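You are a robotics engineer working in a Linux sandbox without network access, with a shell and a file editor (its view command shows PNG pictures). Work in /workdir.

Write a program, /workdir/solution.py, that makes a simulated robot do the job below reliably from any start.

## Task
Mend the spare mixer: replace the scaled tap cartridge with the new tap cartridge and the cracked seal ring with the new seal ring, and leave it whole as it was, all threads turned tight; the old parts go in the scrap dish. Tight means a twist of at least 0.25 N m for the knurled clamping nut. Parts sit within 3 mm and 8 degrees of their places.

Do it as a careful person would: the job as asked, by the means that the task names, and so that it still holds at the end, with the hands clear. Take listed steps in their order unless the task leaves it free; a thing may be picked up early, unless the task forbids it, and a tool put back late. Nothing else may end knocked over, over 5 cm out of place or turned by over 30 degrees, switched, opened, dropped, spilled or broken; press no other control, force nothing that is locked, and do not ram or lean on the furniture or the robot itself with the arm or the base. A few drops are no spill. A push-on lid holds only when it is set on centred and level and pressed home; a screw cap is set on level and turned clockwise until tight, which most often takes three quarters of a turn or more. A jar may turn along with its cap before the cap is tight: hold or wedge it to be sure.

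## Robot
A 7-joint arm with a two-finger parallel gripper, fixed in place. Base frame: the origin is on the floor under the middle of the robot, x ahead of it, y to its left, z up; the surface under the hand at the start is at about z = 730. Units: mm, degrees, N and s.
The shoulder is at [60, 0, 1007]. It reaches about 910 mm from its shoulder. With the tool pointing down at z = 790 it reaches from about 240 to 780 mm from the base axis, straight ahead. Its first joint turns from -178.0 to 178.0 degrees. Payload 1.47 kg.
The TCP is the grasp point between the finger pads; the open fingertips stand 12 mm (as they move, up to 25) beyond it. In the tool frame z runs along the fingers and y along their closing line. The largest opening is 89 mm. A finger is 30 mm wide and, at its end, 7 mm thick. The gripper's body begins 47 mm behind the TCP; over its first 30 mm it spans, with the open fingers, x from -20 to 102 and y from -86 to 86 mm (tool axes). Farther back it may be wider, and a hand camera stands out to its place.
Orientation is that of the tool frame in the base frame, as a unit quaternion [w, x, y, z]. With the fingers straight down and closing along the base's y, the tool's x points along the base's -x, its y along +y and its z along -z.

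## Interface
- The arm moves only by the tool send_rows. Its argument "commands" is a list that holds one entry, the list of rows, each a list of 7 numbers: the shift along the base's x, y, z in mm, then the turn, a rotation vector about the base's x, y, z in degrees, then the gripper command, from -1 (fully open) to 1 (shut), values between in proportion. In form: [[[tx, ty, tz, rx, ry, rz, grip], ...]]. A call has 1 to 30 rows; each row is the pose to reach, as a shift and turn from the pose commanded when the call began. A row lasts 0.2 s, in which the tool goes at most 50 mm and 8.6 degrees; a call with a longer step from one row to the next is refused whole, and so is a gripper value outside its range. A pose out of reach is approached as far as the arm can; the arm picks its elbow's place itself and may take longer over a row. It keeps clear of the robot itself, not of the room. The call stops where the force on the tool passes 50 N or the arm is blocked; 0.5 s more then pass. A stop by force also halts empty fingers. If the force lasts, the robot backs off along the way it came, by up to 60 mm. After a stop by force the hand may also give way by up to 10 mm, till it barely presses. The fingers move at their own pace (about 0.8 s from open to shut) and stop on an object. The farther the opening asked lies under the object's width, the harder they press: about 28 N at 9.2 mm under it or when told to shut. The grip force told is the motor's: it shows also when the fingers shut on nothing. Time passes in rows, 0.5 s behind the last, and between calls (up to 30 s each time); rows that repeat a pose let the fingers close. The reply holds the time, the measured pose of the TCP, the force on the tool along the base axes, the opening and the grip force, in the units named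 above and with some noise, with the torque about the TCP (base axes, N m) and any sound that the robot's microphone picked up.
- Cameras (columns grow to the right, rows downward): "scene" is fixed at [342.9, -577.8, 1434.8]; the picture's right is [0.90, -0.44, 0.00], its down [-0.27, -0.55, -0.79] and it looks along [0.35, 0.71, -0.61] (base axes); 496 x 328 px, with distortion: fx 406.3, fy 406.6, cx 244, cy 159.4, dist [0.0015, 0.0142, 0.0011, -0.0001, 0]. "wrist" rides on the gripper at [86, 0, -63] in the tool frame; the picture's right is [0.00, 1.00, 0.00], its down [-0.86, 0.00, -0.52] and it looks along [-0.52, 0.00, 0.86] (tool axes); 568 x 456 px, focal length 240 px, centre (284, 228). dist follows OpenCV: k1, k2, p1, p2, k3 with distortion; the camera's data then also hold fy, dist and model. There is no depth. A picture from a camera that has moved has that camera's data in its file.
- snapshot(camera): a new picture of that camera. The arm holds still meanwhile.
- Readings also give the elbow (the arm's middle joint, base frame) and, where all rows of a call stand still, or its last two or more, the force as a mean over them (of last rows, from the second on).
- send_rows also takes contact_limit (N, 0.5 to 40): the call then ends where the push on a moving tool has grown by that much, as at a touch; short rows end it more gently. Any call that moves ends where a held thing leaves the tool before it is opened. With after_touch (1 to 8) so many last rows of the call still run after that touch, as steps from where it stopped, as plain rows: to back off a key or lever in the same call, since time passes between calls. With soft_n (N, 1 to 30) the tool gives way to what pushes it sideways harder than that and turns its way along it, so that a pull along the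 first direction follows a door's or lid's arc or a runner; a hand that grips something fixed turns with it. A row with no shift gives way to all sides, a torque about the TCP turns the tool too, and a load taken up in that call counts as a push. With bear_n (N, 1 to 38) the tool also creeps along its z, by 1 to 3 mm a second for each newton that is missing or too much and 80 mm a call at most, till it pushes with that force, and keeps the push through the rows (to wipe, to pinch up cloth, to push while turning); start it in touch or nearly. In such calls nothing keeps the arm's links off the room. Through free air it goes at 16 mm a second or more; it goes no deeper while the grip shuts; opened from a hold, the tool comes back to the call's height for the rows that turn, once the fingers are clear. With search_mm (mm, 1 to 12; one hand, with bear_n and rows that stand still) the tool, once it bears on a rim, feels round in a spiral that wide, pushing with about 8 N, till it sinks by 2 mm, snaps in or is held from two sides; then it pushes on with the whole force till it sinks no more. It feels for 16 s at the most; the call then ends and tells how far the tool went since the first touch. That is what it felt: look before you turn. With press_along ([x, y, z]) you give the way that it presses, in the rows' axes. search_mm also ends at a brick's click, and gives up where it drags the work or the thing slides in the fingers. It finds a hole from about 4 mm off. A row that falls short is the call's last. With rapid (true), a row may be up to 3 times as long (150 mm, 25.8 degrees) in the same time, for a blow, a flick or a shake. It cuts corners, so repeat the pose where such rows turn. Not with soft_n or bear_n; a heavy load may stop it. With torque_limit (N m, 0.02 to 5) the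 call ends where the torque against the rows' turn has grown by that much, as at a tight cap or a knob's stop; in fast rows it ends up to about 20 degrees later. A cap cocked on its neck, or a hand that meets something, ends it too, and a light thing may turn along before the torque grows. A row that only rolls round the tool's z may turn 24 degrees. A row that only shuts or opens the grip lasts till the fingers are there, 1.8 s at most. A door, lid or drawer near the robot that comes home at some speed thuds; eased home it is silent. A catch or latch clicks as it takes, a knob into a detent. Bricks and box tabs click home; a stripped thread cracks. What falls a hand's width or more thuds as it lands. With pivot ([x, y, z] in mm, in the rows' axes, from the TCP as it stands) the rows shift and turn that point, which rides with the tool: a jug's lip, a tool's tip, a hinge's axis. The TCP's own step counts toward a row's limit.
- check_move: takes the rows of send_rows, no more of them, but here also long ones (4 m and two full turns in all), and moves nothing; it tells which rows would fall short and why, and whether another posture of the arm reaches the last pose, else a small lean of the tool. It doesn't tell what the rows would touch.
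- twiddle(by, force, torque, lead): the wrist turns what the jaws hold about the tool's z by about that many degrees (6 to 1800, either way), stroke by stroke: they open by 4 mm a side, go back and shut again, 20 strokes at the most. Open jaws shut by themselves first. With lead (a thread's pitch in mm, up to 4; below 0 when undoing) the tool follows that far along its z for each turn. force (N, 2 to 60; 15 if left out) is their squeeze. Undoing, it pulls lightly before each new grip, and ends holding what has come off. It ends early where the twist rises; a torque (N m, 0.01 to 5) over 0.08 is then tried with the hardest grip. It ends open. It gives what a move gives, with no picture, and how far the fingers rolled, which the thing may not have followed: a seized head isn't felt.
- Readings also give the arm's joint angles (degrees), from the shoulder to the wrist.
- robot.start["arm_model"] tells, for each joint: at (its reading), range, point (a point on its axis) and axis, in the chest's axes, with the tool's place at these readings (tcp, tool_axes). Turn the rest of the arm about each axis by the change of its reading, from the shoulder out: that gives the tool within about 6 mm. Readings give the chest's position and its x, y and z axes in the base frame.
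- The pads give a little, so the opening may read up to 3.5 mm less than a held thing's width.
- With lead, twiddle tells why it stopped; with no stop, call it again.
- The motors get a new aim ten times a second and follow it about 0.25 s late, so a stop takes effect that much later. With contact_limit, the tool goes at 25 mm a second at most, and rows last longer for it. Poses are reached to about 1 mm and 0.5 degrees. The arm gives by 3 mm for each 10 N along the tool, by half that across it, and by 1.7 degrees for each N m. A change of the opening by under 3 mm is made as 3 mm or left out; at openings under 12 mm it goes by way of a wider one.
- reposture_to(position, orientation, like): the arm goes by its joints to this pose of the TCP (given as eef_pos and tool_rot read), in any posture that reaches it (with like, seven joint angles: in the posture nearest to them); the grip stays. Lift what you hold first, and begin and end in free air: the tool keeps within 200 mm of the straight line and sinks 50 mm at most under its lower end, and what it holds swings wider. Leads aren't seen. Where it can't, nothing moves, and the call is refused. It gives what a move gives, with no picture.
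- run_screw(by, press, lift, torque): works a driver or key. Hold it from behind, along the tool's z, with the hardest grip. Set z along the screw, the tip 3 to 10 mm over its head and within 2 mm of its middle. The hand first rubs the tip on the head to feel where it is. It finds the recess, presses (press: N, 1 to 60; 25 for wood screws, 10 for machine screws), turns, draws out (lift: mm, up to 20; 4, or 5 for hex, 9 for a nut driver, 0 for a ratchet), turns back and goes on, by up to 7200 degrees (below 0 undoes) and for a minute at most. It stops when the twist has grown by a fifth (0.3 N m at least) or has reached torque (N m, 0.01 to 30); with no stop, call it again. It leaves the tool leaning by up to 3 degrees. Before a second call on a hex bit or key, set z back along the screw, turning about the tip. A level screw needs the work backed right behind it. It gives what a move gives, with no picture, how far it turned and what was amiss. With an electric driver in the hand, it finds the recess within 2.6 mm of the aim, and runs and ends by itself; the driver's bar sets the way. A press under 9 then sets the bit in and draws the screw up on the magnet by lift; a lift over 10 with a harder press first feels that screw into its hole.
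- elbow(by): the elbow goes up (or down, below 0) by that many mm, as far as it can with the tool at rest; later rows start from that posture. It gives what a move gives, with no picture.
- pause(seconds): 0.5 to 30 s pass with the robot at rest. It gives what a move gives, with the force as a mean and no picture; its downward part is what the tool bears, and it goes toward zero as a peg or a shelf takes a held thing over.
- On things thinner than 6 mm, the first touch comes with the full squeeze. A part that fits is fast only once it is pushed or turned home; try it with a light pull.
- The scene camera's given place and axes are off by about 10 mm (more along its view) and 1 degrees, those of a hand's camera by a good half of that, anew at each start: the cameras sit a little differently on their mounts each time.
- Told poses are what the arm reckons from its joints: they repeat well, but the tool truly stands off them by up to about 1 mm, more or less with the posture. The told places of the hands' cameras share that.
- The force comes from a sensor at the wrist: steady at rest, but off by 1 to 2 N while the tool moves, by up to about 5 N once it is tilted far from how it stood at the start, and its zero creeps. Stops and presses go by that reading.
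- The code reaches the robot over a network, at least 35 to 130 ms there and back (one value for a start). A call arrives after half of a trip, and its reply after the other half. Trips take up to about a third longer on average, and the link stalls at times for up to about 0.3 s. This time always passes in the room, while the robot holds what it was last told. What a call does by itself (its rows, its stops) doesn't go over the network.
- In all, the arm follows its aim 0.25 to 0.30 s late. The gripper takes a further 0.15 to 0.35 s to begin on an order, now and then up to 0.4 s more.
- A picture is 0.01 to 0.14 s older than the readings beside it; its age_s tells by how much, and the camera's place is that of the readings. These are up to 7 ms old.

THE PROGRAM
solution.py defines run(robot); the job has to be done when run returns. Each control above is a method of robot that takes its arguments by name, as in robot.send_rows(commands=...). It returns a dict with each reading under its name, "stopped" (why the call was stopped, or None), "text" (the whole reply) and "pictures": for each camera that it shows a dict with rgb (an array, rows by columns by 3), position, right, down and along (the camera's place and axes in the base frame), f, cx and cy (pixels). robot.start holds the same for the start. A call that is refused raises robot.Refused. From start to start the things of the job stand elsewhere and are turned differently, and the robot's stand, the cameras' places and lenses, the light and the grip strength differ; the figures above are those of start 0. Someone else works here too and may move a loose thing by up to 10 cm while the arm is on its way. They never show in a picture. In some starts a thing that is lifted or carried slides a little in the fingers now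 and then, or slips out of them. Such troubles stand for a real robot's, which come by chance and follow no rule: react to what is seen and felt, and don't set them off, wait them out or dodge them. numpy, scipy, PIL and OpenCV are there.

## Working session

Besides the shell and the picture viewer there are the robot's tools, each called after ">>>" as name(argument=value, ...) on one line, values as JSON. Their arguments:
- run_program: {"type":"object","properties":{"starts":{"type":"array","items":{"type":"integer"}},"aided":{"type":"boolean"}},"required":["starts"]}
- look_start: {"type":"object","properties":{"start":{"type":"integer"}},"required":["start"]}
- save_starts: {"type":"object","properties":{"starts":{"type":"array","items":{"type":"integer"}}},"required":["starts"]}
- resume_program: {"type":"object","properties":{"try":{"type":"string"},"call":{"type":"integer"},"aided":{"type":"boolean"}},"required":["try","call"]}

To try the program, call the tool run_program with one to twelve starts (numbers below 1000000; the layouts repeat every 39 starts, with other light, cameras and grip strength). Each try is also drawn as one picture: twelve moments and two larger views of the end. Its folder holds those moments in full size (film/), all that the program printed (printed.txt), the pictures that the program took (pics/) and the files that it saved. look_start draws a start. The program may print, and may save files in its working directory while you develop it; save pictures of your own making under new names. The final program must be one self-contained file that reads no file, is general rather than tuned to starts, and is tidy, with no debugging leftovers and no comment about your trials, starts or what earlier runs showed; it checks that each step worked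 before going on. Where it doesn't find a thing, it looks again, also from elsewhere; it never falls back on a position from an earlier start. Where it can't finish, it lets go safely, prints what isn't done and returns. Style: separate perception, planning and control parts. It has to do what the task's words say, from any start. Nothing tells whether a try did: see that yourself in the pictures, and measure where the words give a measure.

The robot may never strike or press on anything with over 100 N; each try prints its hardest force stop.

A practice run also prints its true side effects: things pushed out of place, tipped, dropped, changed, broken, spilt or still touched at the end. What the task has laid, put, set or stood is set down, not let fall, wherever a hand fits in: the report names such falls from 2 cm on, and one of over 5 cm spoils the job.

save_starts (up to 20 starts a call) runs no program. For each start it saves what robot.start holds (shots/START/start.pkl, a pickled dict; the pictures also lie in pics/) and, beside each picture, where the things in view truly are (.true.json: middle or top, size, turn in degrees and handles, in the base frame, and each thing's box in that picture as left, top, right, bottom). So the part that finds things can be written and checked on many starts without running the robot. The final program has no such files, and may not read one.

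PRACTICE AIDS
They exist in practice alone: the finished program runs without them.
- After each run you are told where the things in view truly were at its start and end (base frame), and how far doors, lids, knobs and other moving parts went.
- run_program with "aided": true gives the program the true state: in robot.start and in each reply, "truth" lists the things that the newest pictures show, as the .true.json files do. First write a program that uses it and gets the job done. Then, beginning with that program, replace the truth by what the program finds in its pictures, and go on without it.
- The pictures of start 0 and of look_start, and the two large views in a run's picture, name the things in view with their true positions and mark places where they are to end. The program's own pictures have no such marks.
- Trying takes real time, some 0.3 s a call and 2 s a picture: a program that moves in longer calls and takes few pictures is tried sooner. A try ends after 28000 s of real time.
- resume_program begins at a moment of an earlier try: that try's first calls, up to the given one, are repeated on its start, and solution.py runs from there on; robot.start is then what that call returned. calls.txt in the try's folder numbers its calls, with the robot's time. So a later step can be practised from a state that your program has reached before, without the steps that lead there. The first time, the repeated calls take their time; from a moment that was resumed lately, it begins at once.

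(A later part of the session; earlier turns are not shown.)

```bash
cd /workdir && cat src/3_perception.py
```

```text
# =====================================================================================
# Perception
# =====================================================================================

ON_TABLE = (4, 4, 0, 0, 0, 5)
ON_AXIS = (0.7, 0.7, 3, 0.5, 0.5, 4)
ANYHOW = (2, 2, 2, 4, 4, 4)
IN_HAND = (1, 0.2, 1, 0.2, 3, 2)
LIKELY, SURE, PLAIN = 0.2, 0.25, 0.4

Sighting = namedtuple("Sighting", "pose score")


def ramp(values, low, high):
    return ((values - low) / (high - low)).clip(0, 1)


def slopes_of(image):
    smooth = cv2.GaussianBlur(image, (0, 0), 0.8)
    return [np.atleast_3d(cv2.Sobel(smooth, cv2.CV_32F, *order, scale=0.125))
            for order in ((1, 0), (0, 1))]


def bearing_of(across, down, faint):
    """The edges' direction as a doubled angle, of length one where they are far from faint."""
    peak = cv2.dilate((across ** 2 + down ** 2).sum(axis=2), np.ones((3, 3), np.uint8))
    double = np.dstack([(across ** 2 - down ** 2).sum(axis=2), 2 * (across * down).sum(axis=2)])
    return double / (peak + faint ** 2)[..., None]


def read_at(image, pixels):
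    """The picture's values at an array of pixels, interpolated."""
    flat = pixels.reshape(-1, 2)
    padded = np.zeros(((len(flat) // 1024 + 1) * 1024, 2), np.float32)
    padded[:len(flat)] = flat
    values = cv2.remap(image, padded.reshape(-1, 1024, 2), None, cv2.INTER_LINEAR)
    return values.reshape(len(padded), -1)[:len(flat)].reshape(pixels.shape[:-1] + image.shape[2:])


class View:
    """A picture with its camera's pose, prepared for finding edges and colours."""

    def __init__(self, picture, camera, hand, table_colour):
        """The hand lists the shapes, with their poses, that come along with the camera."""
        self.camera, self.hand = camera, hand
        self.focal, self.centre = picture["f"], np.array([picture["cx"], picture["cy"]])
        rgb = np.asarray(picture["rgb"]).astype(np.float32)
        self.size = np.array(rgb.shape[1::-1])
        scaled = rgb / np.float32(table_colour * np.median(rgb.mean(axis=2)) / table_colour.mean())
        red, green, blue = cv2.split(scaled)
        self.slopes = slopes_of(cv2.merge([(red + green + blue) / 3, 0.9 * (blue - red),
                                           0.9 * (green - (red + blue) / 2)]))
        energy = sum(slope ** 2 for slope in self.slopes).sum(axis=2)
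        self.faint = 3.0 * float(np.sqrt(np.percentile(energy, 30)))
        red, green, blue = cv2.split(np.log(cv2.GaussianBlur(scaled, (0, 0), 0.7) + 0.07))
        self.light, self.blueness, self.redness = (red + green + blue) / 3, blue - red, red - green
        self.fields = {}

    @property
    def eye(self):
        return self.camera[:3, 3]

    def project(self, points):
        local = (points - self.eye) @ self.camera[:3, :3]
        return self.centre + self.focal * local[..., :2] / np.maximum(local[..., 2:], 1.0)

    def shows(self, points, margin=4):
        pixels = self.project(points)
        ahead = (points - self.eye) @ self.camera[:3, 2] > 20
        return ahead & ((pixels > margin) & (pixels < self.size - 1 - margin)).all(axis=-1)

    def on_plane(self, pixels, z):
        """The points at this height that the pixels show."""
        rays = np.c_[(pixels - self.centre) / self.focal, np.ones(len(pixels))] @ self.camera[:3, :3].T
        return self.eye + rays * (z - self.eye[2]) / np.minimum(rays[:, 2:], -1e-3)

    def pixel_size(self, point):
        return np.linalg.norm(point - self.eye) / self.focal

    def paint(self, colour):
        """How much each pixel looks like this colour, from 0 to 1; shadows do not count.

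        Chrome counts twice where it is grey, since half of it mirrors the table.
        """
        if colour not in self.fields:
            self.fields[colour] = self.measure(colour)
        return self.fields[colour]

    def measure(self, colour):
        if colour == "blue":
            return ramp(self.blueness, 0.3, 0.6)
        if colour == "red":
            return ramp(self.redness, 0.4, 0.75)
        if colour == "brass":
            return ramp(-self.blueness, 0.25, 0.55) * (1 - self.paint("red"))
        if colour == "grey":
            return ramp(cv2.GaussianBlur(self.blueness, (0, 0), 1.0), 0.05, 0.13)
        if colour == "chrome":
            return 2 * self.paint("grey") ** 2
        if colour == "dark":
            surround = cv2.morphologyEx(self.light, cv2.MORPH_CLOSE, np.ones((25, 25), np.uint8))
            return ramp(surround - self.light, 0.2, 0.7) * (1 - self.paint("blue"))
        if colour == "plain":
            return np.maximum(self.paint("grey"), self.paint("dark")) * (1 - self.paint("blue"))
        tint = [cv2.GaussianBlur(part, (0, 0), 2.0) for part in (self.blueness, self.redness)]
        return 1 - ramp(np.hypot(*tint), 0.06, 0.11)

    def spots(self, colour, z, others):
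        """The points at this height that show the colour, but for those behind the others."""
        points = self.on_plane(2 * np.argwhere(self.paint(colour)[::2, ::2] > 0.5)[:, ::-1], z)
        points = points[np.hypot(points[:, 0], points[:, 1]) < 1200]
        return points[~hidden_by([*self.hand, *others], points, self.eye)]

    def outline(self, shape, pose, others, spacing=3.0):
        """A shape's edge points in this picture (in the shape's frame) and their normals."""
        step = spacing * self.pixel_size(pose[:3, 3])
        nearby = [other for other in self.hand if other[0] is not shape]
        points, tangents = visible_edges(shape, pose, self.eye, step, [*nearby, *others])
        shown = self.shows(apply(pose, points))
        points, tangents = points[shown], tangents[shown]
        along = unit(self.project(apply(pose, points + 0.2 * tangents))
                     - self.project(apply(pose, points)))
        return points, along[:, ::-1] * (1, -1)

    def without(self, things):
        """This view without the edges that the things, each a shape with its pose, account for."""
        kept = np.ones(self.light.shape, np.uint8)
        for shape, pose in things:
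            points = apply(pose, self.outline(shape, pose, things)[0])
            for pixel in self.project(points).round().astype(int).tolist():
                cv2.circle(kept, pixel, int(2.5 + 1 / self.pixel_size(pose[:3, 3])), 0, -1)
        view = copy.copy(self)
        view.slopes, view.fields = [slope * kept[..., None] for slope in self.slopes], {}
        return view

    def agreement(self, pixels, normals, blur):
        """How well the picture's edges run as the given ones do, from -1 to 1 for each pixel."""
        if blur not in self.fields:
            field = bearing_of(*self.slopes, self.faint)
            self.fields[blur] = cv2.GaussianBlur(field, (0, 0), blur).astype(np.float32)
        double = np.c_[normals[:, 0] ** 2 - normals[:, 1] ** 2, 2 * normals[:, 0] * normals[:, 1]]
        return (read_at(self.fields[blur], pixels) * double).sum(axis=-1)

    def nearest_edges(self, pixels, normals, reach):
        """How far along each normal the likeliest edge lies, and how sure that edge is."""
        offsets = np.arange(-reach - 0.5, reach + 0.51, 0.5)
        spots = pixels[:, None] + offsets[:, None] * normals[:, None]
        side = normals[:, None, ::-1] * (1, -1)
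        slope = sum(read_at(part, spots + aside * side) * normals[:, None, axis, None]
                    for axis, part in enumerate(self.slopes) for aside in (-1.0, 0.0, 1.0))
        strength = np.linalg.norm(slope, axis=2) / 3
        before, here, after = strength[:, :-2], strength[:, 1:-1], strength[:, 2:]
        merit = np.sqrt(here) * np.exp(-0.5 * (offsets[1:-1] / reach) ** 2)
        merit *= (here >= before) & (here > after)
        best = np.arange(len(pixels)), merit.argmax(axis=1)
        before, here, after = before[best], here[best], after[best]
        fine = 0.25 * (after - before) / np.maximum(2 * here - before - after, 1e-9)
        sure = here ** 2 / (here ** 2 + self.faint ** 2) * (merit[best] > 0)
        return offsets[1:-1][best[1]] + fine.clip(-0.5, 0.5), sure


class Camera:
    """The hand's camera: makes views of its pictures and learns how it sits on the hand."""

    def __init__(self, picture, tool):
        """It starts from a picture in which the table lies under the hand."""
        told = shift(np.asarray(picture["position"]))
        axes = np.column_stack([picture[axis] for axis in ("right", "down", "along")])
        told[:3, :3] = Rotation.from_matrix(axes).as_matrix()
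        self.mount = self.told_mount = inverse(tool) @ told
        rgb = np.asarray(picture["rgb"])
        rows, columns = rgb.shape[:2]
        patch = rgb[rows // 4:rows // 2, columns // 3:2 * columns // 3]
        self.table_colour = np.median(cv2.blur(patch.astype(np.float32), (5, 5)), axis=(0, 1))

    def view(self, picture, tool, opening, load=()):
        hand = [(blind_shape(opening), tool),
                *((thing.shape, tool @ hold) for thing, hold in load)]
        return View(picture, tool @ self.mount, hand, self.table_colour)

    def calibrate(self, shape, guess, views):
        """Fit a fixed shape and the camera's mount at once, and give the shape's pose."""
        pose, correction = fit(shape, guess, views, (8, 8, 0, 0, 0, 4), (), guess, (8, 8, 8, 1, 1, 1))
        self.mount = self.mount @ correction
        return pose


def grid(reach, step):
    """Level shifts that cover a square."""
    steps = spread_over(-reach, reach, step)
    return np.array([(x, y, 0.0) for x in steps for y in steps])


def best_slide(view, pixels, normals, reach):
    """The shift of an outline, within so many pixels, that lays it best on the picture's edges."""
    slides = grid(reach, 1.0)[:, :2]
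    score = view.agreement(pixels + slides[:, None], normals, 1.2).mean(axis=1)
    return slides[(score * (1 - 0.15 * (slides ** 2).sum(axis=1) / reach ** 2)).argmax()]


def nudged(pose, change):
    return pose @ shift(change[:3]) @ turn(change[3:])


def fit(shape, guess, views, spread, others, frame, mount=None):
    """Lay a shape's edges on the pictures, and give its pose and a correction of the cameras.

    Spread is how far the guess may be off along and about the axes of the frame.  With such a
    spread for the mount, the views' cameras are corrected as well.
    """
    prior = 1.0 / np.maximum(np.r_[spread, np.zeros(6) if mount is None else mount], 1e-5) ** 2
    cameras = [view.camera for view in views]
    state, pose = np.zeros(12), guess
    for stage, reach in enumerate((4.0, 3.0, 2.5, 2.0, 1.5)):
        sliding = mount is not None and stage == 0
        matches = []
        for view in views:
            points, normals = view.outline(shape, pose, others)
            if len(points) >= 6:
                pixels = view.project(apply(pose, points))
                pixels += best_slide(view, pixels, normals, 16) if sliding else 0
                offsets, sure = view.nearest_edges(pixels, normals, reach)
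                matches.append((view, points, normals, (pixels * normals).sum(axis=1) + offsets, sure))
        if not matches:
            break
        for width in (30.0, 4.0, 2.0) if sliding else (0.6 * reach,) * 3:
            rows, misses, weights = (np.concatenate(part) for part in zip(
                *(linearise(nudged(frame, state[:6]), pose, *match) for match in matches)))
            weights = weights / (1 + (misses / width) ** 2) ** 2
            normal = rows.T @ (rows * weights[:, None])
            state -= np.linalg.solve(normal + np.diag(prior), rows.T @ (weights * misses) + prior * state)
            pose = nudged(frame, state[:6]) @ inverse(frame) @ guess
            if mount is not None:
                for view, camera in zip(views, cameras):
                    view.camera = nudged(camera, state[6:])
    return pose, nudged(np.eye(4), state[6:])


def linearise(frame, pose, view, points, normals, targets, sure):
    """How far the edge points miss their edges, and how that changes with shape and camera."""
    world = apply(pose, points)
    local = apply(inverse(view.camera), world)
    pull = np.c_[normals, -(normals * local[:, :2]).sum(axis=1) / local[:, 2]] * view.focal / local[:, 2:]
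    framed = pull @ view.camera[:3, :3].T @ frame[:3, :3]
    rows = np.c_[framed, np.radians(np.cross(apply(inverse(frame), world), framed)),
                 -pull, -np.radians(np.cross(local, pull))]
    return rows, (view.project(world) * normals).sum(axis=1) - targets, sure


def filling(thing, pose, views, others, shifts=np.zeros((1, 3))):
    """How much of the thing's face shows its colour, for each of the shifts."""
    total, count = np.full(len(shifts), 0.5), 1
    for view in views if len(thing.face) else ():
        points = apply(pose, thing.face)
        points = points[view.shows(points) & ~hidden_by([(thing.shape, pose), *view.hand, *others], points, view.eye)]
        total += read_at(view.paint(thing.colour), view.project(points + shifts[:, None])).sum(axis=1)
        count += len(points)
    return total / count


def likeness(thing, pose, views, others, shifts=np.zeros((1, 3)), blur=0.5, spacing=3.0):
    """How well the pictures show the thing at this pose, for each of the shifts: 1 at best."""
    total, count = np.zeros(len(shifts)), 0
    for view in views:
        points, normals = view.outline(thing.shape, pose, others, spacing)
        pixels = view.project(apply(pose, points) + shifts[:, None])
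        total += view.agreement(pixels, normals, blur).sum(axis=1)
        count += len(points)
    return total / (count + 50 / spacing) * ramp(filling(thing, pose, views, others, shifts), 0.1, 0.5)


def fitted_poses(thing, guesses, shifts, spread, views, others, axes=np.eye(4)):
    """Slide each guess to where it is likeliest and fit the best few; give their likenesses and poses."""
    slid, fitted = [], []
    for guess in guesses:
        scores = likeness(thing, guess, views, others, shifts, 1.2, max(4.0, thing.radius / 20))
        slid.append(Sighting(shift(shifts[scores.argmax()]) @ guess, scores.max()))
    for guess, _ in sorted(slid, key=lambda seen: -seen.score)[:5]:
        frame = shift(apply(guess, thing.centre) - axes[:3, 3]) @ axes
        pose, _ = fit(thing.shape, guess, views, spread, others, frame)
        fitted.append(Sighting(pose, likeness(thing, pose, views, others)[0]))
    return fitted


def best_of(sightings):
    return max(sightings, key=lambda seen: seen.score, default=Sighting(None, -1.0))


def poses_on_table(thing, guesses, reach, views, world):
    """Sightings of a thing that lies within this reach of one of the guesses."""
    size = min((view.pixel_size(guess[:3, 3]) for view in views for guess in guesses), default=1.0)
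    shifts = grid(reach, max(1.5 * size, reach / 20))
    return [seen for seen in fitted_poses(thing, guesses, shifts, ON_TABLE, views, world.around(thing))
            if thing is world.card or world.has_room(thing, seen.pose)]


def patches(points, size):
    """The middles of the largest clusters among points on the table."""
    cell = 5.0
    edges = np.arange(-1200, 1201, cell)
    counts = np.histogram2d(points[:, 0], points[:, 1], (edges, edges))[0]
    density = cv2.GaussianBlur(counts, (0, 0), 0.6 * size / cell)
    peaks = np.argwhere((density == cv2.dilate(density, np.ones((5, 5), np.uint8))) & (density > 0.01))
    peaks = peaks[np.argsort(-density[tuple(peaks.T)])][:8]
    return [np.r_[edges[peak] + cell / 2, TABLE] for peak in peaks]


def in_sight(thing, pose, views, others):
    """The largest share of a thing at this pose that a picture has in full sight."""
    points = apply(pose, thing.skin[::3])
    return max(np.mean(view.shows(points) & ~hidden_by([*view.hand, *others], points, view.eye)) for view in views)


def search_table(thing, views, world):
    """The best sighting of a thing wherever the pictures show its colour; it most likely stands upright."""
    others, size = world.around(thing), min(thing.radius, 55)
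    views = [view.without(others) for view in views]
    spots = np.vstack([view.spots(thing.colour, TABLE + min(thing.centre[2], 25), others) for view in views])
    places = [(*place[:2], TABLE if thing is world.dish else world.floor_at(place))
              for place in patches(spots[world.within_table(spots) > 10], size)]
    sightings = []
    for rest in (thing.standing, *thing.tumbled):
        poses = [upright(*place, yaw) @ rest for place in places for yaw in thing.yaws(rest)]
        for pose, score in poses_on_table(thing, poses, size, views, world):
            odds = ramp(in_sight(thing, pose, views, others), 0.2, 0.6) * (1.0 if rest is thing.standing else 0.9)
            sightings.append(Sighting(pose, score * odds))
    return best_of(sightings)


def locate(thing, views, world):
    """A sighting of a loose thing: where it is thought to be, or else anywhere; None if it does not show."""
    near = best_of([])
    if thing.pose is not None and not world.on_mixer(thing):
        guesses = [turned_about(thing.pose, thing.middle, (0, 0, yaw))
                   for yaw in thing.yaws(thing.pose) if abs(yaw) <= 40]
        near = best_of(poses_on_table(thing, guesses, 8, views, world))
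    far = near if near.score >= PLAIN else search_table(thing, views, world)
    if far.score >= max(SURE, near.score + 0.08):
        return far
    return near if near.score >= LIKELY else None


def showing_through(part, pose, views, things):
    """How well the pictures show those edges of the things that the part would hide at this pose."""
    scores = [np.zeros(20)]
    for view, thing in itertools.product(views, things):
        others = [(other.shape, other.pose) for other in things if other is not thing]
        points, normals = view.outline(thing.shape, thing.pose, others)
        points = apply(thing.pose, points)
        behind = hidden_by([(part.shape, pose)], points, view.eye)
        scores.append(view.agreement(view.project(points[behind]), normals[behind], 0.5))
    return max(0.0, float(np.concatenate(scores).mean()))


def pose_on_mixer(part, yaw, views, world):
    """The best sighting of a part that rests somehow on top of the mixer, turned by about this yaw."""
    middle = world.seat(part)[:3, 3] + part.centre[2] * UP
    leans = [0 * UP] + [tilt * level(way) for tilt in (12, 24, 36) for way in range(0, 360, 30)]
    guesses = [shift(middle) @ turn(lean) @ upright(0, 0, -part.centre[2], yaw + more)
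               for lean in leans for more in ((0,) if part.round else (-20, 0, 20))]
    aside = np.arange(-9, 9.1, 1.5)
    shifts = lattice(aside, aside, np.arange(0, max(168 - part.seat, 25), 1.5))
    stack = [thing for thing in world.stack() if thing is not part]
    return best_of(Sighting(pose, score - 0.5 * showing_through(part, pose, views, stack))
                   for pose, score in fitted_poses(part, guesses, shifts, ANYHOW, views, world.around(part)))


def held_pose(part, tool, hold, view, others):
    """A sighting of a held part: as it was taken, unless it has plainly slid in the fingers."""
    guesses = [tool @ turned_about(hold, (0, 0, 15), (0, tilt, 0)) for tilt in range(-30, 31, 5)]
    shifts = lattice(spread_over(-5, 5, 0.8), (0,), spread_over(-8, 13, 0.8)) @ tool[:3, :3].T
    slid = best_of(fitted_poses(part, guesses, shifts, IN_HAND, [view], others, tool))
    kept = likeness(part, tool @ hold, [view], others, grid(0.7, 0.7) @ view.camera[:3, :3].T).max()
    return slid if slid.score > max(SURE, kept + 0.12) else Sighting(tool @ hold, kept)


def search_card(views, world):
    """Look for the card, which faces the robot from somewhere behind the mixer."""
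    mixer = world.mixer.pose[:3, 3]
    ahead = upright(*mixer, heading(mixer))
    poses = [ahead @ upright(130, aside, 0, yaw) for aside in (-200, 0, 200) for yaw in range(-45, 46, 4)]
    return best_of(poses_on_table(world.card, poses, 110, views, world))


def table_rim(views):
    """The table's outline, as the lines of the hull round what is seen of it."""
    corners = []
    for view in views:
        bare = cv2.erode((view.paint("table") > 0.5).astype(np.uint8), np.ones((5, 5), np.uint8))
        outlines = cv2.findContours(bare, cv2.RETR_EXTERNAL, cv2.CHAIN_APPROX_NONE)[0]
        if outlines:
            corners.append(view.on_plane(max(outlines, key=cv2.contourArea)[:, 0], TABLE)[:, :2])
    return ConvexHull(np.vstack(corners)).equations


def rib_contrast(pose, views, others):
    """How plainly a blue cartridge's pale rib shows where this pose has it; None if that side is not seen."""
    rib, contrasts = heading(-pose[:3, 1]), []
    points = np.array([pose[:3, 3] + radius * level(rib + aside) + UP * z
                       for aside, radius in ((-20, 17.3), (0, 19.0), (20, 17.3)) for z in (29, 32, 35, 37)])
    for view in views:
        if (abs(wrap(rib - heading(view.eye - pose[:3, 3]))) < 55 and view.shows(points).all()
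                and not hidden_by([*view.hand, *others], points, view.eye).any()):
            one, middle, other = read_at(view.blueness, view.project(points)).reshape(3, -1).mean(axis=1)
            contrasts.append(min(one, other) - middle)
    return max(contrasts, default=None)


def keyed_pose(cartridge, views, others):
    """A standing cartridge's pose with its rib where it shows, or else out of sight; and how plainly it shows."""
    def merit(pose):
        contrast = rib_contrast(pose, views, others)
        return (0.25 if contrast is None else contrast) + 2 * likeness(cartridge, pose, views, others)[0]
    guess = max((cartridge.pose @ turn(0, 0, side + more) for side in SIDES for more in range(-16, 17, 4)), key=merit)
    return Sighting(fit(cartridge.shape, guess, views, ON_TABLE, others, guess)[0],
                    rib_contrast(guess, views, others) or 0.0)


def ring_is_seated(mixer, views):
    """Whether the top of the mixer's brass neck shows all round, and something else right under it."""
    bare, covered = [], []
    for view in views:
        towards = heading(view.eye - mixer.pose[:3, 3])
        upper, lower = (view.project(np.array([[mixer.pose[:3, 3] + 20 * level(towards + aside) + UP * z
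                                                for z in heights] for aside in range(-45, 46, 15)]))
                        for heights in ((113.5, 115, 116.5), (104, 105.5, 107)))
        darker = ramp(read_at(view.light, upper).mean(axis=1) - read_at(view.light, lower).mean(axis=1), 0.25, 0.6)
        bare.append(read_at(view.paint("brass"), upper).mean())
        covered.append(np.maximum(darker, 1 - read_at(view.paint("brass"), lower).mean(axis=1)).mean())
    return min(bare) > 0.8 and min(covered) > 0.6


def evenness(ring, pose, views, others, shifts):
    """How nearly a ring would be of one colour at this pose, for each of the shifts: 1 at best."""
    skin = apply(pose, circles((22, 0), (23.6, 2), (23.6, 6), (22, 8), (20.4, 2), (20.4, 6)))
    spreads = []
    for view in views:
        points = skin[view.shows(skin) & ~hidden_by([(ring.shape, pose), *view.hand, *others], skin, view.eye)]
        if len(points):
            pixels = view.project(points + shifts[:, None])
            colours = np.stack([read_at(part, pixels) for part in (view.light, view.blueness, view.redness)], -1)
            offsets = (colours - np.median(colours, axis=1, keepdims=True)) * (1, 2, 2)
            spreads.append(np.linalg.norm(offsets, axis=2).clip(0, 0.7).mean(axis=1))
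    return np.exp(-2 * np.mean(spreads, axis=0)) if spreads else 0.0


def ring_on(cartridge, ring, perches, expected, views, others):
    """The best sighting of a ring on one of its perches; it may be expected to hang in some direction."""
    aside = (-1.5, -0.5, 0.5, 1.5)
    shifts, best = lattice(aside, aside, (-2, -1, 0, 1, 2)), (-np.inf, None)
    for perch in perches:
        for direction in range(0, 360, 10) if perch.aside else (0,):
            pose = perched(cartridge, direction, perch)
            scores = likeness(ring, pose, views, others, shifts)
            merits = scores * evenness(ring, pose, views, others, shifts) * perch.odds
            if expected is not None and perch.tilt:
                merits *= 0.9 + 0.1 * np.cos(np.radians(direction - expected))
            if merits.max() > best[0]:
                best = merits.max(), Sighting(shift(shifts[merits.argmax()]) @ pose, scores[merits.argmax()])
    return best[1]
```

```bash
cd /workdir && cat dev/build.sh; cat src/0_head.py src/1_geometry.py
```

```text
#!/bin/sh
# build.sh [final | stress P SEED]
cd /workdir
cat src/[0-8]_*.py > solution.py
[ "$1" = final ] || cat dev/debug.py >> solution.py
[ "$1" = stress ] && echo "STRESS, SEED = $2, $3" >> solution.py
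python3 -m py_compile solution.py
"""Mend a mixer tap: strip it, renew its cartridge and seal ring, and put it together again.

The parts of this file: geometry, the things, perception, planning, control, the skills that join
those three, and the job.  Units are mm, degrees, N and N m.  A pose is a 4 x 4 matrix in the
robot's base frame.
"""
import contextlib
import copy
import itertools
import re
from collections import namedtuple

import cv2
import numpy as np
from scipy.spatial import ConvexHull
from scipy.spatial.transform import Rotation


class Trouble(Exception):
    """A step did not work out."""


# =====================================================================================
# Geometry
# =====================================================================================

UP = np.array([0.0, 0.0, 1.0])


def wrap(angle):
    return (angle + 180.0) % 360.0 - 180.0


def unit(vector):
    vector = np.asarray(vector, float)
    return vector / np.maximum(np.linalg.norm(vector, axis=-1, keepdims=True), 1e-9)


def heading(vector):
    return float(np.degrees(np.arctan2(vector[1], vector[0])))


def level(angle):
    """The level unit vector with this heading."""
    return np.array([np.cos(np.radians(angle)), np.sin(np.radians(angle)), 0.0])


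def shift(x, y=0.0, z=0.0):
    pose = np.eye(4)
    pose[:3, 3] = x if np.ndim(x) else (x, y, z)
    return pose


def turn(x, y=0.0, z=0.0):
    """The pose that turns by this rotation vector."""
    pose = np.eye(4)
    pose[:3, :3] = cv2.Rodrigues(np.radians(np.array(x if np.ndim(x) else (x, y, z), float)))[0]
    return pose


def upright(x, y, z, yaw=0.0):
    return shift(x, y, z) @ turn(0, 0, yaw)


def inverse(pose):
    result = np.eye(4)
    result[:3, :3] = pose[:3, :3].T
    result[:3, 3] = -pose[:3, :3].T @ pose[:3, 3]
    return result


def apply(pose, points):
    return np.asarray(points, float) @ pose[:3, :3].T + pose[:3, 3]


def turn_between(start, end):
    """The rotation vector, in base axes, that turns one pose into the other."""
    return Rotation.from_matrix(end[:3, :3] @ start[:3, :3].T).as_rotvec(degrees=True)


def turned_about(pose, point, vector):
    return shift(point) @ turn(vector) @ shift(-np.asarray(point)) @ pose


def tilt_of(pose):
    return float(np.degrees(np.arccos(np.clip(pose[2, 2], -1.0, 1.0))))


def apart(one, other):
    return float(np.linalg.norm(one[:3, 3] - other[:3, 3]))


def is_near(one, other, distance, angle):
    return apart(one, other) < distance and np.linalg.norm(turn_between(one, other)) < angle


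class Lathe:
    """A solid of revolution about its z axis, from a closed outline of (radius, z) corners."""

    CELL = 0.25

    def __init__(self, outline, rims=(), flanks=(), bends=(), pose=None):
        """Rims list the corners that show as edges; flanks and bends the sides and rounded corners
        that do so where the sight grazes them."""
        self.outline = np.array(outline, float)
        self.rims, self.flanks, self.bends = rims, flanks, bends
        self.pose = np.eye(4) if pose is None else pose
        self.radius = self.outline[:, 0].max()
        self.low, self.high = self.outline[:, 1].min(), self.outline[:, 1].max()
        both = np.vstack([self.outline, self.outline[::-1] * (-1, 1)]) - (0, self.low)
        cells = np.round(both / self.CELL).astype(np.int32) + 4
        solid = np.zeros((cells[:, 1].max() + 5, cells[:, 0].max() + 5), np.uint8)
        count = len(self.outline)
        cv2.fillPoly(solid, [cells[:count]], 1)
        cv2.fillPoly(solid, [cells[count:]], 1)
        self.solid = cv2.erode(solid, np.ones((5, 5), np.uint8)) > 0

    def edges(self, eye, step):
        points, tangents = [np.empty((0, 3))], [np.empty((0, 3))]
        for index in (*self.rims, *self.bends):
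            radius, z = self.outline[index]
            angle = np.linspace(0, 2 * np.pi, max(12, int(2 * np.pi * radius / step)), False)
            if index in self.bends:
                outward = eye[0] * np.cos(angle) + eye[1] * np.sin(angle) - radius
                before, after = (rise * outward - widening * (eye[2] - z)
                                 for widening, rise in np.diff(self.outline[index - 1:index + 2], axis=0))
                angle = angle[before * after < 0]
            cos, sin = np.cos(angle), np.sin(angle)
            points.append(np.c_[radius * cos, radius * sin, 0 * cos + z])
            tangents.append(np.c_[-sin, cos, 0 * cos])
        for index in self.flanks:
            (r0, z0), (r1, z1) = self.outline[index], self.outline[index + 1]
            grazing = (r0 + (r1 - r0) / (z1 - z0) * (eye[2] - z0)) / max(np.hypot(*eye[:2]), 1e-6)
            if abs(grazing) < 0.98:
                for side in (-1, 1):
                    out = level(heading(eye) + side * np.degrees(np.arccos(grazing)))
                    line = sample_line(out * r0 + UP * z0, out * r1 + UP * z1, step)
                    points.append(line[0])
                    tangents.append(line[1])
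        return np.vstack(points), np.vstack(tangents)

    def hides(self, points, eye):
        reach = np.array([self.radius, self.radius])
        near, far = crossing(points, eye, np.r_[-reach, self.low], np.r_[reach, self.high])
        hidden = far > near
        share = near[hidden, None] + (far - near)[hidden, None] * np.linspace(0.01, 0.99, 36)
        spots = points[hidden, None] + (eye - points[hidden])[:, None] * share[..., None]
        column = np.round(np.hypot(spots[..., 0], spots[..., 1]) / self.CELL).astype(int) + 4
        row = np.round((spots[..., 2] - self.low) / self.CELL).astype(int) + 4
        hidden[hidden] = self.solid[row, np.minimum(column, self.solid.shape[1] - 1)].any(axis=1)
        return hidden

    def distance(self, points):
        """The distance to the cylinder that holds the solid, below zero inside."""
        side = np.hypot(points[:, 0], points[:, 1]) - self.radius
        end = np.maximum(self.low - points[:, 2], points[:, 2] - self.high)
        return np.hypot(side.clip(0), end.clip(0)) + np.maximum(side, end).clip(None, 0)

    def skin(self, step):
        """Points all over the cylinder that holds the solid."""
        angle = np.linspace(0, 2 * np.pi, int(2 * np.pi * self.radius / step) + 4, False)
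        return np.array([(self.radius * np.cos(a), self.radius * np.sin(a), z)
                         for z in spread_over(self.low, self.high, step) for a in angle])


class Block:
    """A box between two corners; of its edges, those of the named kinds show."""

    def __init__(self, low, high, shown=("top", "sides", "foot"), pose=None):
        self.low, self.high = np.minimum(low, high) * 1.0, np.maximum(low, high) * 1.0
        self.shown = shown
        self.pose = np.eye(4) if pose is None else pose

    def edges(self, eye, step):
        (x0, y0, z0), (x1, y1, z1) = self.low, self.high
        corners = [(x0, y0), (x1, y0), (x1, y1), (x0, y1), (x0, y0)]
        lines = [(np.empty((0, 3)), np.empty((0, 3)))]
        for one, other in zip(corners, corners[1:]):
            ends = {"top": ((*one, z1), (*other, z1)), "foot": ((*one, z0), (*other, z0)),
                    "sides": ((*one, z0), (*one, z1))}
            lines += [sample_line(*ends[kind], step) for kind in self.shown]
        return np.vstack([line[0] for line in lines]), np.vstack([line[1] for line in lines])

    def hides(self, points, eye):
        near, far = crossing(points, eye, self.low + 0.3, self.high - 0.3)
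        return far > near

    def distance(self, points):
        outside = np.maximum(self.low - points, points - self.high)
        return np.linalg.norm(outside.clip(0), axis=1) + outside.max(axis=1).clip(None, 0)

    def skin(self, step):
        axes = [spread_over(low, high, step) for low, high in zip(self.low, self.high)]
        points = np.stack(np.meshgrid(*axes), axis=-1).reshape(-1, 3)
        return points[((points == self.low) | (points == self.high)).any(axis=1)]


def spread_over(low, high, step):
    return np.linspace(low, high, int(np.ceil((high - low) / step)) + 1)


def placed(shape, pose):
    solids = [copy.copy(solid) for solid in shape]
    for solid in solids:
        solid.pose = pose @ solid.pose
    return solids


def circles(*outline):
    """Points round the z axis at each radius and height."""
    return np.array([radius * level(angle) + UP * z for radius, z in outline for angle in range(0, 360, 20)])


def lattice(xs, ys, zs):
    return np.array(list(itertools.product(xs, ys, zs)), float)


def skin_of(shape, step):
    return np.vstack([apply(solid.pose, solid.skin(step)) for solid in shape])


def sample_line(start, end, step):
    """Evenly spread points of a line, and its direction at each."""
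    start, end = np.array(start, float), np.array(end, float)
    count = int(round(np.linalg.norm(end - start) / step))
    share = (np.arange(count) + 0.5) / max(count, 1)
    return start + share[:, None] * (end - start), np.tile(unit(end - start), (count, 1))


def crossing(points, eye, low, high):
    """Where the sight lines from the points (0) to the eye (1) enter and leave a box."""
    ray = eye - points
    ray = np.where(np.abs(ray) < 1e-9, 1e-9, ray)
    one, other = (low - points) / ray, (high - points) / ray
    return (np.maximum(np.minimum(one, other).max(axis=1), 0.0),
            np.minimum(np.maximum(one, other).min(axis=1), 1.0))


def hidden_by(things, points, eye):
    """Which points the eye can't see behind the things, each a shape with its pose."""
    hidden = np.zeros(len(points), bool)
    for shape, pose in things:
        for solid in shape:
            back = inverse(pose @ solid.pose)
            hidden[~hidden] = solid.hides(apply(back, points[~hidden]), apply(back, eye))
    return hidden


def visible_edges(shape, pose, eye, step, others=()):
    """Points on a shape's edges that the eye sees, and their directions, in the shape's frame."""
    points, tangents = [], []
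    for solid in shape:
        spots, along = solid.edges(apply(inverse(pose @ solid.pose), eye), step)
        points.append(apply(solid.pose, spots))
        tangents.append(along @ solid.pose[:3, :3].T)
    points, tangents = np.vstack(points), np.vstack(tangents)
    seen = ~hidden_by([(shape, pose), *others], apply(pose, points), eye)
    return points[seen], tangents[seen]
```

```bash
cd /workdir && cat src/4_planning.py src/5_control.py
```

```text
# =====================================================================================
# Planning
# =====================================================================================

DOWN = np.diag([-1.0, 1.0, -1.0, 1.0])
UPPER_ARM, FOREARM, FOREARM_CRANK, WRIST_OFFSET, TOOL_LENGTH = 297.7, 351.2, 12.7, 76.0, 247.0
ROOMY = 15.0
CRUISE_HEIGHT = 80.0
RING_DEPTH, RING_DROP = 8.0, 6.0

Posture = namedtuple("Posture", "wrist stretch bend roll")


class NoWay(Trouble):
    """No move was found that does what is wanted."""


def posture(tool):
    """How the arm stands at a tool pose with its elbow up: the wrist's place, bend and roll."""
    along = tool[:3, 2]
    flange = tool[:3, 3] - TOOL_LENGTH * along - SHOULDER_AT
    outward = forearm = level(heading(flange))
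    for _ in range(6):
        aside = unit(forearm - along * (forearm @ along))
        wrist = flange - WRIST_OFFSET * aside
        stretch = float(np.linalg.norm(wrist))
        cosine = (FOREARM ** 2 + stretch ** 2 - UPPER_ARM ** 2) / (2 * FOREARM * stretch)
        slope = np.arcsin(wrist[2] / stretch) - np.arccos(min(cosine, 1.0)) - np.radians(FOREARM_CRANK)
        forearm = level(heading(wrist)) * np.cos(slope) + UP * np.sin(slope)
    bend = np.degrees(np.arccos(np.clip(forearm @ along, -1, 1))) if aside @ outward > 0 else 0.0
    return Posture(wrist + SHOULDER_AT, stretch, bend, heading((aside @ tool[:3, 0], -aside @ tool[:3, 1])))


def reachable(tool, slack=0.0):
    """Whether the arm takes this pose well inside its limits; slack 1 uses up the margins."""
    arm = posture(tool)
    return (200 < arm.stretch < 638 + 7 * slack and arm.bend > 22 - 10 * slack
            and abs(arm.roll) < 150 + 30 * slack)


def pulled_in(tool):
    """The pose moved towards the robot as far as its reach needs."""
    for _ in range(60):
        if posture(tool).stretch < 637:
            break
        tool = shift(-5 * level(heading(tool[:3, 3] - SHOULDER_AT))) @ tool
    return tool


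def lean_and_yaw(tool):
    """A tool's turn as a lean (a level rotation vector) after a yaw from pointing straight down."""
    along = tool[:3, 2]
    lean = unit(np.cross(along, UP)) * np.degrees(np.arccos(np.clip(-along[2], -1, 1)))
    return lean, heading(-(turn(-lean) @ tool)[:3, 0])


def lean_of(tool):
    return 180 - tilt_of(tool)


def line(start, end, roll=None, step=25.0, turning=8.0):
    """The poses of a straight move; given the wrist's roll, it turns the way that the wrist can."""
    (lean, yaw), (last_lean, last_yaw) = lean_and_yaw(start), lean_and_yaw(end)
    swing = wrap(heading(end[:3, 3] - SHOULDER_AT) - heading(start[:3, 3] - SHOULDER_AT))
    natural = 0.0 if roll is None else roll - posture(end).roll + swing
    twist = natural + wrap(last_yaw - yaw - natural)
    count = max(apart(start, end) / step, (abs(twist) + np.linalg.norm(last_lean - lean)) / turning, 1)
    return [shift(start[:3, 3] + share * (end - start)[:3, 3]) @ turn(lean + share * (last_lean - lean))
            @ turn(0, 0, yaw + share * twist) @ DOWN
            for share in np.linspace(0, 1, int(np.ceil(count)) + 1)[1:]]


def hand_points(opening, load=()):
    """Points all over the hand and its load, each a thing with its pose in the hand."""
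    return np.vstack([skin_of(finger_shape(opening), 8), skin_of(palm_shape(opening) + camera_shape(), 15),
                      *(apply(hold, thing.skin) for thing, hold in load)])


def clearance(tools, hand, things):
    """For each tool pose, the room between the things and the hand or the wrist."""
    points = np.vstack([apply(tool, hand) for tool in tools])
    wrists = np.array([posture(tool).wrist for tool in tools])
    return np.minimum(gaps(points, things, 25).reshape(len(tools), -1).min(axis=1),
                      gaps(wrists, things, 90) - 65)


def lowest(tool, hand):
    return float(apply(tool, hand)[:, 2].min())


def raised(tool, z):
    return pulled_in(shift(0, 0, max(z - tool[2, 3], 0)) @ tool)


def way_out(tool, hand, things):
    """The pose, near this one, from which the hand can go straight up; None if it is shut in."""
    need = min(ROOMY, clearance([tool], hand, things)[0]) - 2
    shifts = [0 * UP, -50 * tool[:3, 2], -100 * tool[:3, 2] if lean_of(tool) > 5 else 0 * UP,
              *(3 * UP + reach * level(angle) for reach in (20, 50, 100) for angle in range(0, 360, 30))]
    best = None, min(need, 2.0)
    for vector in shifts:
        free = shift(vector) @ tool
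        path = line(tool, free, step=10) + line(free, raised(free, TABLE + 260), step=15)
        room = clearance(path, hand, things).min()
        if room > best[1] and reachable(free, 1.0):
            if room >= need:
                return free
            best = free, room
    return best[0]


def route(start, roll, goal, hand, things):
    """The legs of a move that keeps clear of the things: straight if short, else up and over."""
    ends = clearance([start, goal], hand, things)
    direct = line(start, goal, roll, 10)
    if (np.linalg.norm((goal - start)[:2, 3]) < 30 and all(reachable(tool, 1.0) for tool in direct)
            and clearance(direct, hand, things).min() >= min(ROOMY, *ends) - 2
            and min(lowest(tool, hand) for tool in direct) > min(lowest(start, hand), lowest(goal, hand)) - 1):
        return [line(start, goal, roll)]
    out, back = way_out(start, hand, things), way_out(goal, hand, things)
    if out is not None and back is not None:
        for z in np.arange(min(out[2, 3], back[2, 3]), TABLE + 450, 20):
            high, far = raised(out, z), raised(back, z)
            cruise = [high] + line(high, far, roll, 15)
            if (min(lowest(tool, hand) for tool in cruise) >= TABLE + CRUISE_HEIGHT
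                    and all(reachable(tool, 1.0) for tool in cruise[1:])
                    and clearance(cruise, hand, things).min() >= ROOMY - 2):
                legs = [(start, out), (out, high), (high, far, roll), (far, back, None, 14), (back, goal, None, 14)]
                return [line(*leg) for leg in legs if not np.allclose(leg[0], leg[1], atol=1e-3)]
    raise NoWay("there is no free way for the hand")


def high_lookout(bearing, roll):
    """A pose close to the robot and high over the table, with the wrist at this roll."""
    return shift(380 * level(bearing) + UP * (TABLE + 370)) @ turn(0, 0, bearing - roll - 180) @ DOWN


def low_lookout(tool, hand, things):
    """The pose on the way out from this one where the hand is just above all loose things."""
    out = way_out(tool, hand, things)
    if out is None:
        raise NoWay("there is no free way for the hand")
    return raised(out, out[2, 3] + TABLE + CRUISE_HEIGHT - lowest(out, hand))


def over_stack(tool, load, world):
    """The pose straight over this one at which the load is clear of the mixer."""
    top = max(thing.points[:, 2].max() for thing in world.stack())
    return shift(0, 0, max(0.0, top + 16 - min(lowest(tool @ hold, thing.skin) for thing, hold in load))) @ tool


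def hunting_grounds(thing, world):
    """Where to look for a missing thing: places, each with a distance and bearings to look from."""
    mixer = world.mixer.pose[:3, 3]
    if thing.last_place is not None:
        for bearing in (-70, 70):
            yield np.r_[thing.last_place[:2], TABLE + 20], 250, (bearing,)
    places = mixer + grid(400, 200)
    reach = np.linalg.norm((places - SHOULDER_AT)[:, :2], axis=1)
    places = places[(reach > 300) & (reach < 760) & (world.within_table(places) > 90)]
    for place in sorted(places, key=lambda place: np.linalg.norm(place - mixer)):
        yield place, 280, (-80, 80)


def viewpoint(points, distance, mount, hand, things, cost):
    """The tool pose with the least cost from which the camera sees the points, about so far off."""
    target, options = points.mean(axis=0), []
    others = [(thing.shape, thing.pose) for thing in things]
    for yaw in range(0, 360, 15):
        tool = turn(0, 0, yaw) @ DOWN
        tool = pulled_in(shift(target - apply(tool @ mount, (0, 0, distance))) @ tool)
        for _ in range(12):
            if clearance([tool], hand, things)[0] >= ROOMY:
                break
            tool = raised(tool, tool[2, 3] + 20)
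        camera = tool @ mount
        local = apply(inverse(camera), points)
        seen = (np.abs(local[:, :2]) < local[:, 2:] * (1.05, 0.85)).all(axis=1)
        seen &= ~hidden_by([(blind_shape(89), tool), *others], points, camera[:3, 3])
        if reachable(tool):
            options.append((cost(tool, camera[:3, 3] - target) + 300 * (1 - seen.mean()), yaw, tool))
    if not options:
        raise NoWay("there is no place to look from")
    return min(options)[2]


def hand_on(grip, spin, pitch=0.0):
    """The tool's pose in the frame of a part that it holds."""
    pinch, inset = (grip.tips, 0.0) if pitch == 0 else (grip.pinch, min(grip.pinch - 2.5, 9.0))
    return (turn(0, 0, spin) @ shift(0, grip.aside, pinch) @ turn(0, pitch, 0) @ DOWN
            @ shift(0, 0, inset - fingertip(grip.width)))


def holding_of(part, grip, tool):
    """The tool's pose in the frame of a part.

    The frame of a round part that is tumbled or taken by its wall is first turned to the hand.
    """
    holding = inverse(part.pose) @ tool
    if grip.aside or part.round and tilt_of(part.pose) > 30:
        return turn(0, 0, 90 - heading(holding[:3, 1])) @ holding
    return holding


def hold_of(part, grip, tool):
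    """The part's pose in the hand once the fingers have drawn it to their middle."""
    hold = inverse(holding_of(part, grip, tool))
    return shift(0, -grip.aside - apply(hold, (0, 0, grip.pinch))[1], 0) @ hold


def kept_off_floor(tool, grip, floor):
    """The pose moved so that a leaning finger's lower corner stays off the floor: aside first, and then up."""
    fingers = lattice((-15, 15), (-grip.width / 2 - 7, grip.width / 2 + 7), (fingertip(grip.width),))
    lacking = max(0.0, floor + grip.floor - lowest(tool, fingers))
    aside = min(lacking / max(abs(tool[2, 0]), 0.1), lean_of(tool) / 3, 13.0)
    tool = tool @ shift(np.sign(tool[2, 0]) * aside, 0, 0)
    return shift(0, 0, max(0.0, floor + grip.floor - lowest(tool, fingers))) @ tool


def clears_floor(tool, hand, floor):
    """Whether the hand stays off the floor, with room to spare behind the fingers."""
    return (apply(tool, hand)[:, 2] - 8 * (hand[:, 2] < -30)).min() > floor - 1


def backed_off(tool, part, grip):
    """The pose along the tool's axis at which the fingertips are clear of the part."""
    nearest = apply(inverse(tool), part.points)[:, 2].min()
    return tool @ shift(0, 0, min(0.0, nearest - fingertip(grip.opening) - 14))


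def is_handy(tool):
    """Whether the hand can work like this on the table: not too flat, and with its fingers side by side."""
    return lean_of(tool) < 66 and abs(tool[2, 1]) < 0.35


def strain(tool, room):
    """A cost for a tool pose: little room, lean, a wrist rolled far, and an arm near its limits."""
    return (2 * max(0.0, 14 - room) + 10 * max(0.0, 4 - room) + 0.4 * lean_of(tool)
            + (posture(tool).roll / 60) ** 2 + 25 * (not reachable(tool)))


def grasps(part, grip, pitches, world):
    """The tool poses that can take the part as it lies, each with its cost, best first."""
    fixed = world.on_mixer(part)
    floor = world.floor_at(part.middle)
    things = world.known(*world.stack()) if fixed else world.known(part)
    hand, options = hand_points(grip.opening), []
    for spin, pitch in itertools.product(grip.spins, pitches):
        holding = hand_on(grip, spin, pitch)
        ideal = part.pose @ (kept_off_floor(holding, grip, 0) if is_handy(holding) else holding)
        if not is_handy(ideal):
            continue
        tool = kept_off_floor(ideal, grip, floor)
        entry = backed_off(tool, part, grip)
        if (tool[2, 3] - ideal[2, 3] < 16 and clears_floor(tool, hand, floor)
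                and reachable(tool, 0.6) and reachable(entry, 0.8)):
            room = room_for(line(entry, tool, step=20) + [entry], hand, things, world)
            if room > 1.5:
                options.append((strain(tool, room) + 200 * abs(tool[2, 1]), tool))
    return sorted(options, key=lambda option: option[0])


def room_for(tools, hand, things, world):
    """The least clearance at these poses, where the dish's floor counts as a floor."""
    lift = shift(0, 0, 0 if world.within_dish(tools[0][:3, 3]) < -20 else 6)
    return clearance([lift @ tool for tool in tools], hand, things).min()


def transfer(part, goals, world):
    """The best way to take the part and bring it to one of the goals, which come with their costs.

    Gives the grip and the tool pose that takes it, or None.
    """
    best, fitting = (np.inf, None), any(pose[2, 3] > TABLE + 80 for _, pose in goals)
    for rank, grip in enumerate(part.grips if tilt_of(part.pose) < 30 else part.grips[:1]):
        options = [(cost + 15 * rank, tool, holding_of(part, grip, tool))
                   for cost, tool in grasps(part, grip, grip.fitting if fitting else grip.moving, world)]
        options = [option for option in options if goals and is_handy(goals[0][1] @ option[2])]
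        for cost, tool, holding in options[:60]:
            if cost < best[0]:
                extra, goal = best_goal(part, grip, holding, goals, world, best[0] - cost)
                if goal is not None:
                    best = cost + extra - 1, (grip, tool)
    return best[1]


def best_goal(part, grip, holding, goals, world, limit=np.inf):
    """Of the goals, the one that is best reached with the tool so posed in the part's frame."""
    hand, best, tried = hand_points(grip.opening), (limit, None), 0
    for cost, goal in goals:
        tool = goal @ holding
        if cost >= best[0] or tried > 40:
            break
        if (is_handy(tool) and cost + strain(tool, ROOMY) < best[0] and reachable(tool, 0.3)
                and reachable(shift(0, 0, 45) @ tool, 0.6)
                and clears_floor(tool, hand, world.floor_at(goal[:3, 3]))):
            tried += 1
            things = world.known(part, *(world.stack() if goal[2, 3] > TABLE + 80 else ()))
            room = room_for([tool, tool @ shift(0, 0, -30)], hand, things, world)
            if room > 4 and cost + strain(tool, room) < best[0]:
                best = cost + strain(tool, room), goal
    return best


def free_spots(part, world, rest):
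    """Poses for the part on the open table, each with its cost, best first.

    On its side, it lies so that the hand can lean over its top to stand it up.
    """
    mixer = world.mixer.pose[:3, 3]
    places = mixer + grid(400, 25)
    reach = np.linalg.norm((places - SHOULDER_AT)[:, :2], axis=1)
    things = world.known(part)
    room = np.minimum(gaps(places + 20 * UP, things, 120), gaps(places + 100 * UP, things, 120))
    costs = 0.1 * np.linalg.norm(places - mixer, axis=1) + 0.4 * (100 - room).clip(0)
    costs += 0.5 * (reach - 520).clip(0) * (tilt_of(rest) > 30)
    usable = np.flatnonzero((reach > 330) & (reach < 660) & (room > 65) & (world.within_table(places) > 90))
    options = []
    for index in usable[np.argsort(costs[usable])][:25]:
        for yaw in range(0, 360, 30):
            pose = upright(*places[index], yaw) @ rest
            top = pose[:3, 2] * (1, 1, 0)
            if abs(top @ (places[index] - SHOULDER_AT)) < 0.4 * reach[index]:
                needed = np.vstack([apply(pose, part.skin[::5]), places[index] + 30 * UP + np.outer((80, 140), top)])
                options.append((costs[index] + 0.5 * (70 - gaps(needed, things, 70).min()), pose))
    return sorted(options, key=lambda option: option[0])


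def dish_spots(part, world, rest):
    """Poses for the part in the dish, each with its cost, best first."""
    options, things = [], world.known(part, world.dish)
    for x, y, yaw in itertools.product(range(-45, 46, 15), range(-24, 25, 12), range(0, 360, 30)):
        pose = world.dish.pose @ upright(x, y, DISH_FLOOR, yaw) @ rest
        points = apply(pose, part.skin[::3])
        inside, room = world.within_dish(points).min(), gaps(points, things, 60).min()
        if inside > 6 and room > 5:
            options.append((0.4 * (40 - min(inside, 40)) + 0.3 * (60 - room), pose))
    return sorted(options, key=lambda option: option[0])


def turned_round(pose):
    """A round part's goal in all its turns."""
    return [(0.0, pose @ turn(0, 0, yaw)) for yaw in range(0, 360, 15)]


def levelling(ring, cartridge, bottom, things, margin):
    """How to take a hanging ring from outside, level it and lower it round its cartridge.

    Gives the cost and the tool's poses: to come in, to take it, and on the way down to the height
    of its underside at the bottom; or None if that leaves less room than the margin.
    """
    ring = ring @ turn(180, 0, 0) @ shift(0, 0, -8) if ring[2, 2] < 0 else ring
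    middle, tilt, axis = apply(ring, (0, 0, 4)), tilt_of(ring), apply(cartridge, (0, -0.7, 0))
    direction = heading(ring[:3, 2]) if tilt > 10 else heading(middle - axis)
    squared = turn(unit(np.cross(UP, ring[:3, 2])) * tilt) @ turn(0, 0, direction)
    clear = max(middle[2] + 2.5, axis[2] + SHOULDER + 6) if tilt > 10 or middle[2] > axis[2] + SHOULDER else middle[2] + 3
    flat = turn(0, 0, direction)
    stations = [shift(middle) @ squared, shift(middle + 2.5 * UP) @ squared, shift(*middle[:2], clear) @ flat,
                shift(*axis[:2], clear) @ flat, shift(*axis[:2], bottom + 4) @ flat]
    hand, options = hand_points(ROUND_GRIP.opening), []
    ways = [(spin, 1) for spin in (within(15) if tilt > 10 else ALL_ROUND)]
    for spin, pitch in ways + list(itertools.product((0, 180), (0, 0.5))):
        holding = (turn(0, -pitch * tilt, 0) @ turn(0, 0, spin) @ DOWN
                   @ shift(0, 0, RING_DEPTH - fingertip(ROUND_GRIP.width)))
        tools = [station @ holding for station in stations]
        tools.insert(0, tools[0] @ shift(0, 0, -45))
        if all(reachable(tool, 1 - margin / 6) for tool in tools):
            room = clearance(tools[:-1] + [shift(0, 0, 10) @ tools[-1]], hand, things).min()
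            if room > margin:
                options.append((strain(tools[1], room) + strain(tools[-1], room) + 3 * pitch
                                + 6 * (tilt > 10 and spin % 180 > 0), len(options), tools))
    return (min(options)[0], min(options)[2]) if options else None


def unhooking_spots(cartridge, rider, world):
    """Where to stand a cartridge so that the ring that rides on it can be led down; best first."""
    options, things = [], world.known()
    for extra, spots in ((0, dish_spots(cartridge, world, cartridge.standing)[:120]),
                         (80, free_spots(cartridge, world, cartridge.standing)[:48])):
        for cost, pose in spots:
            plans = list(itertools.takewhile(bool, (
                levelling(pose @ turn(0, 0, swing) @ rider, pose, pose[2, 3] + RING_DROP, things, 6)
                for swing in (-12, 12))))
            if len(plans) == 2:
                options.append((extra + cost + max(plan[0] for plan in plans), pose))
    return sorted(options, key=lambda option: option[0])


def hooking_spots(cartridge, world):
    """Where on a fitted cartridge's shoulder a ring can be laid by its wall; best first.

    The ring lies to one side, which leaves room for the finger that is inside it.
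    """
    options, things = [], world.known(cartridge, world.new_ring)
    for side in (0, 90, 180):
        pose = cartridge.pose @ turn(0, 0, side - 90) @ shift(0, 7.3, SHOULDER)
        plan = levelling(perched(cartridge.pose, heading(pose[:3, 1])), cartridge.pose,
                         world.seat(world.new_ring)[2, 3], things, 6)
        if plan:
            options.append((plan[0], pose))
    return sorted(options, key=lambda option: option[0])


# =====================================================================================
# Control
# =====================================================================================

class Lost(Trouble):
    """The part left the fingers."""


class Arm:
    """The arm and its gripper, moved by poses.  The aim is the pose that was last commanded."""

    ROWS = 30
    WIDEST = 89.0

    def __init__(self, robot):
        self.robot, self.sounds = robot, []
        self.note(robot.start)
        self.aim, self.grip = self.tool, -1.0

    def note(self, reply):
        self.tool = shift(np.array(reply["eef_pos"], float))
        self.tool[:3, :3] = Rotation.from_quat(np.roll(reply["tool_rot"], -1)).as_matrix()
        self.width, self.joints = reply["width"], reply["joint angles"]
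        self.force = np.array(reply["contact_force"], float)
        self.text, self.stopped = reply["text"], reply["stopped"] or ""
        self.sounds += re.findall(r"\b(snap|pop)\b", self.text)

    @property
    def roll(self):
        return self.joints[6]

    def is_at(self, pose, near=1.1):
        return is_near(self.tool, pose, near, near)

    def call(self, control, **arguments):
        try:
            self.note(getattr(self.robot, control)(**arguments))
        except self.robot.Refused as refusal:
            raise Trouble(f"the robot refused a move: {refusal}") from refusal

    def pause(self):
        self.call("pause", seconds=1.0)

    def picture(self):
        return self.robot.snapshot(camera="wrist")["pictures"]["wrist"]

    def send(self, rows, **options):
        """Run rows of a shift and a turn, and tell whether they ran to their end."""
        rows = np.array(rows, float)
        self.call("send_rows", commands=[[[*row, self.grip] for row in rows.tolist()]], **options)
        whole = not (self.stopped or "out of reach" in self.text or "bear_n" in options)
        if whole:
            self.aim = shift(self.aim[:3, 3] + rows[-1, :3]) @ turn(rows[-1, 3:]) @ shift(-self.aim[:3, 3]) @ self.aim
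        elif "row's line" in self.stopped and np.abs(rows[:, 3:]).max() < 0.01:
            along = unit(rows[-1, :3])
            self.aim = shift(along * (along @ (self.tool - self.aim)[:3, 3])) @ self.aim
        else:
            self.aim = self.tool
        if "left the tool" in self.stopped:
            raise Lost("the part slipped out of the fingers")
        return whole

    def move(self, poses, **options):
        """Go through the poses, and tell whether the last was reached without a stop."""
        while poses:
            rows = [np.r_[(pose - self.aim)[:3, 3], turn_between(self.aim, pose)] for pose in poses[:self.ROWS]]
            rows = list(itertools.takewhile(lambda row: np.linalg.norm(row[3:]) < 160, rows))
            if not self.send(rows, **options):
                return False
            poses = poses[len(rows):]
        return True

    def follow(self, legs):
        """Go along legs through free air, slowing down at their ends."""
        whole = self.move([pose for leg in legs for pose in leg + 2 * leg[-1:]])
        if "force" in self.stopped or "blocked" in self.stopped:
            raise Trouble("the hand met something on its way")
        if not self.is_at(self.aim):
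            self.aim = self.tool
        return whole

    def feel(self, goal, limit, step=1.5):
        """Go straight to the goal but stop at a touch, and tell whether the way was free."""
        return self.move(line(self.aim, goal, step=step), contact_limit=limit)

    def lift(self, height, step=5.0):
        return self.move(line(self.aim, shift(0, 0, height) @ self.aim, step=step))

    def open(self, width):
        grip = float(np.clip(1 - 2 * width / self.WIDEST, -1, 1))
        if grip != self.grip:
            self.grip = grip
            self.send(np.zeros((2, 6)))

    def shut(self):
        self.open(0)

    def spin(self, angle, rise=0.0, step=20.0, **options):
        """Roll an upright tool, anticlockwise from above, and tell whether it went all the way."""
        shares = np.linspace(0, 1, min(self.ROWS, int(abs(angle) / step) + 1) + 1)[1:]
        return self.send([(0, 0, share * rise, 0, 0, share * angle) for share in shares], **options)

    def search(self, force, width):
        """Bear down on a rim and feel round for the hole."""
        self.send(np.zeros((3, 6)), bear_n=force, search_mm=width, press_along=[0, 0, -1])

    def raise_elbow(self):
        if abs(self.joints[2]) > 25:
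            self.call("elbow", by=200)
            self.aim = self.aim if self.is_at(self.aim) else self.tool
```

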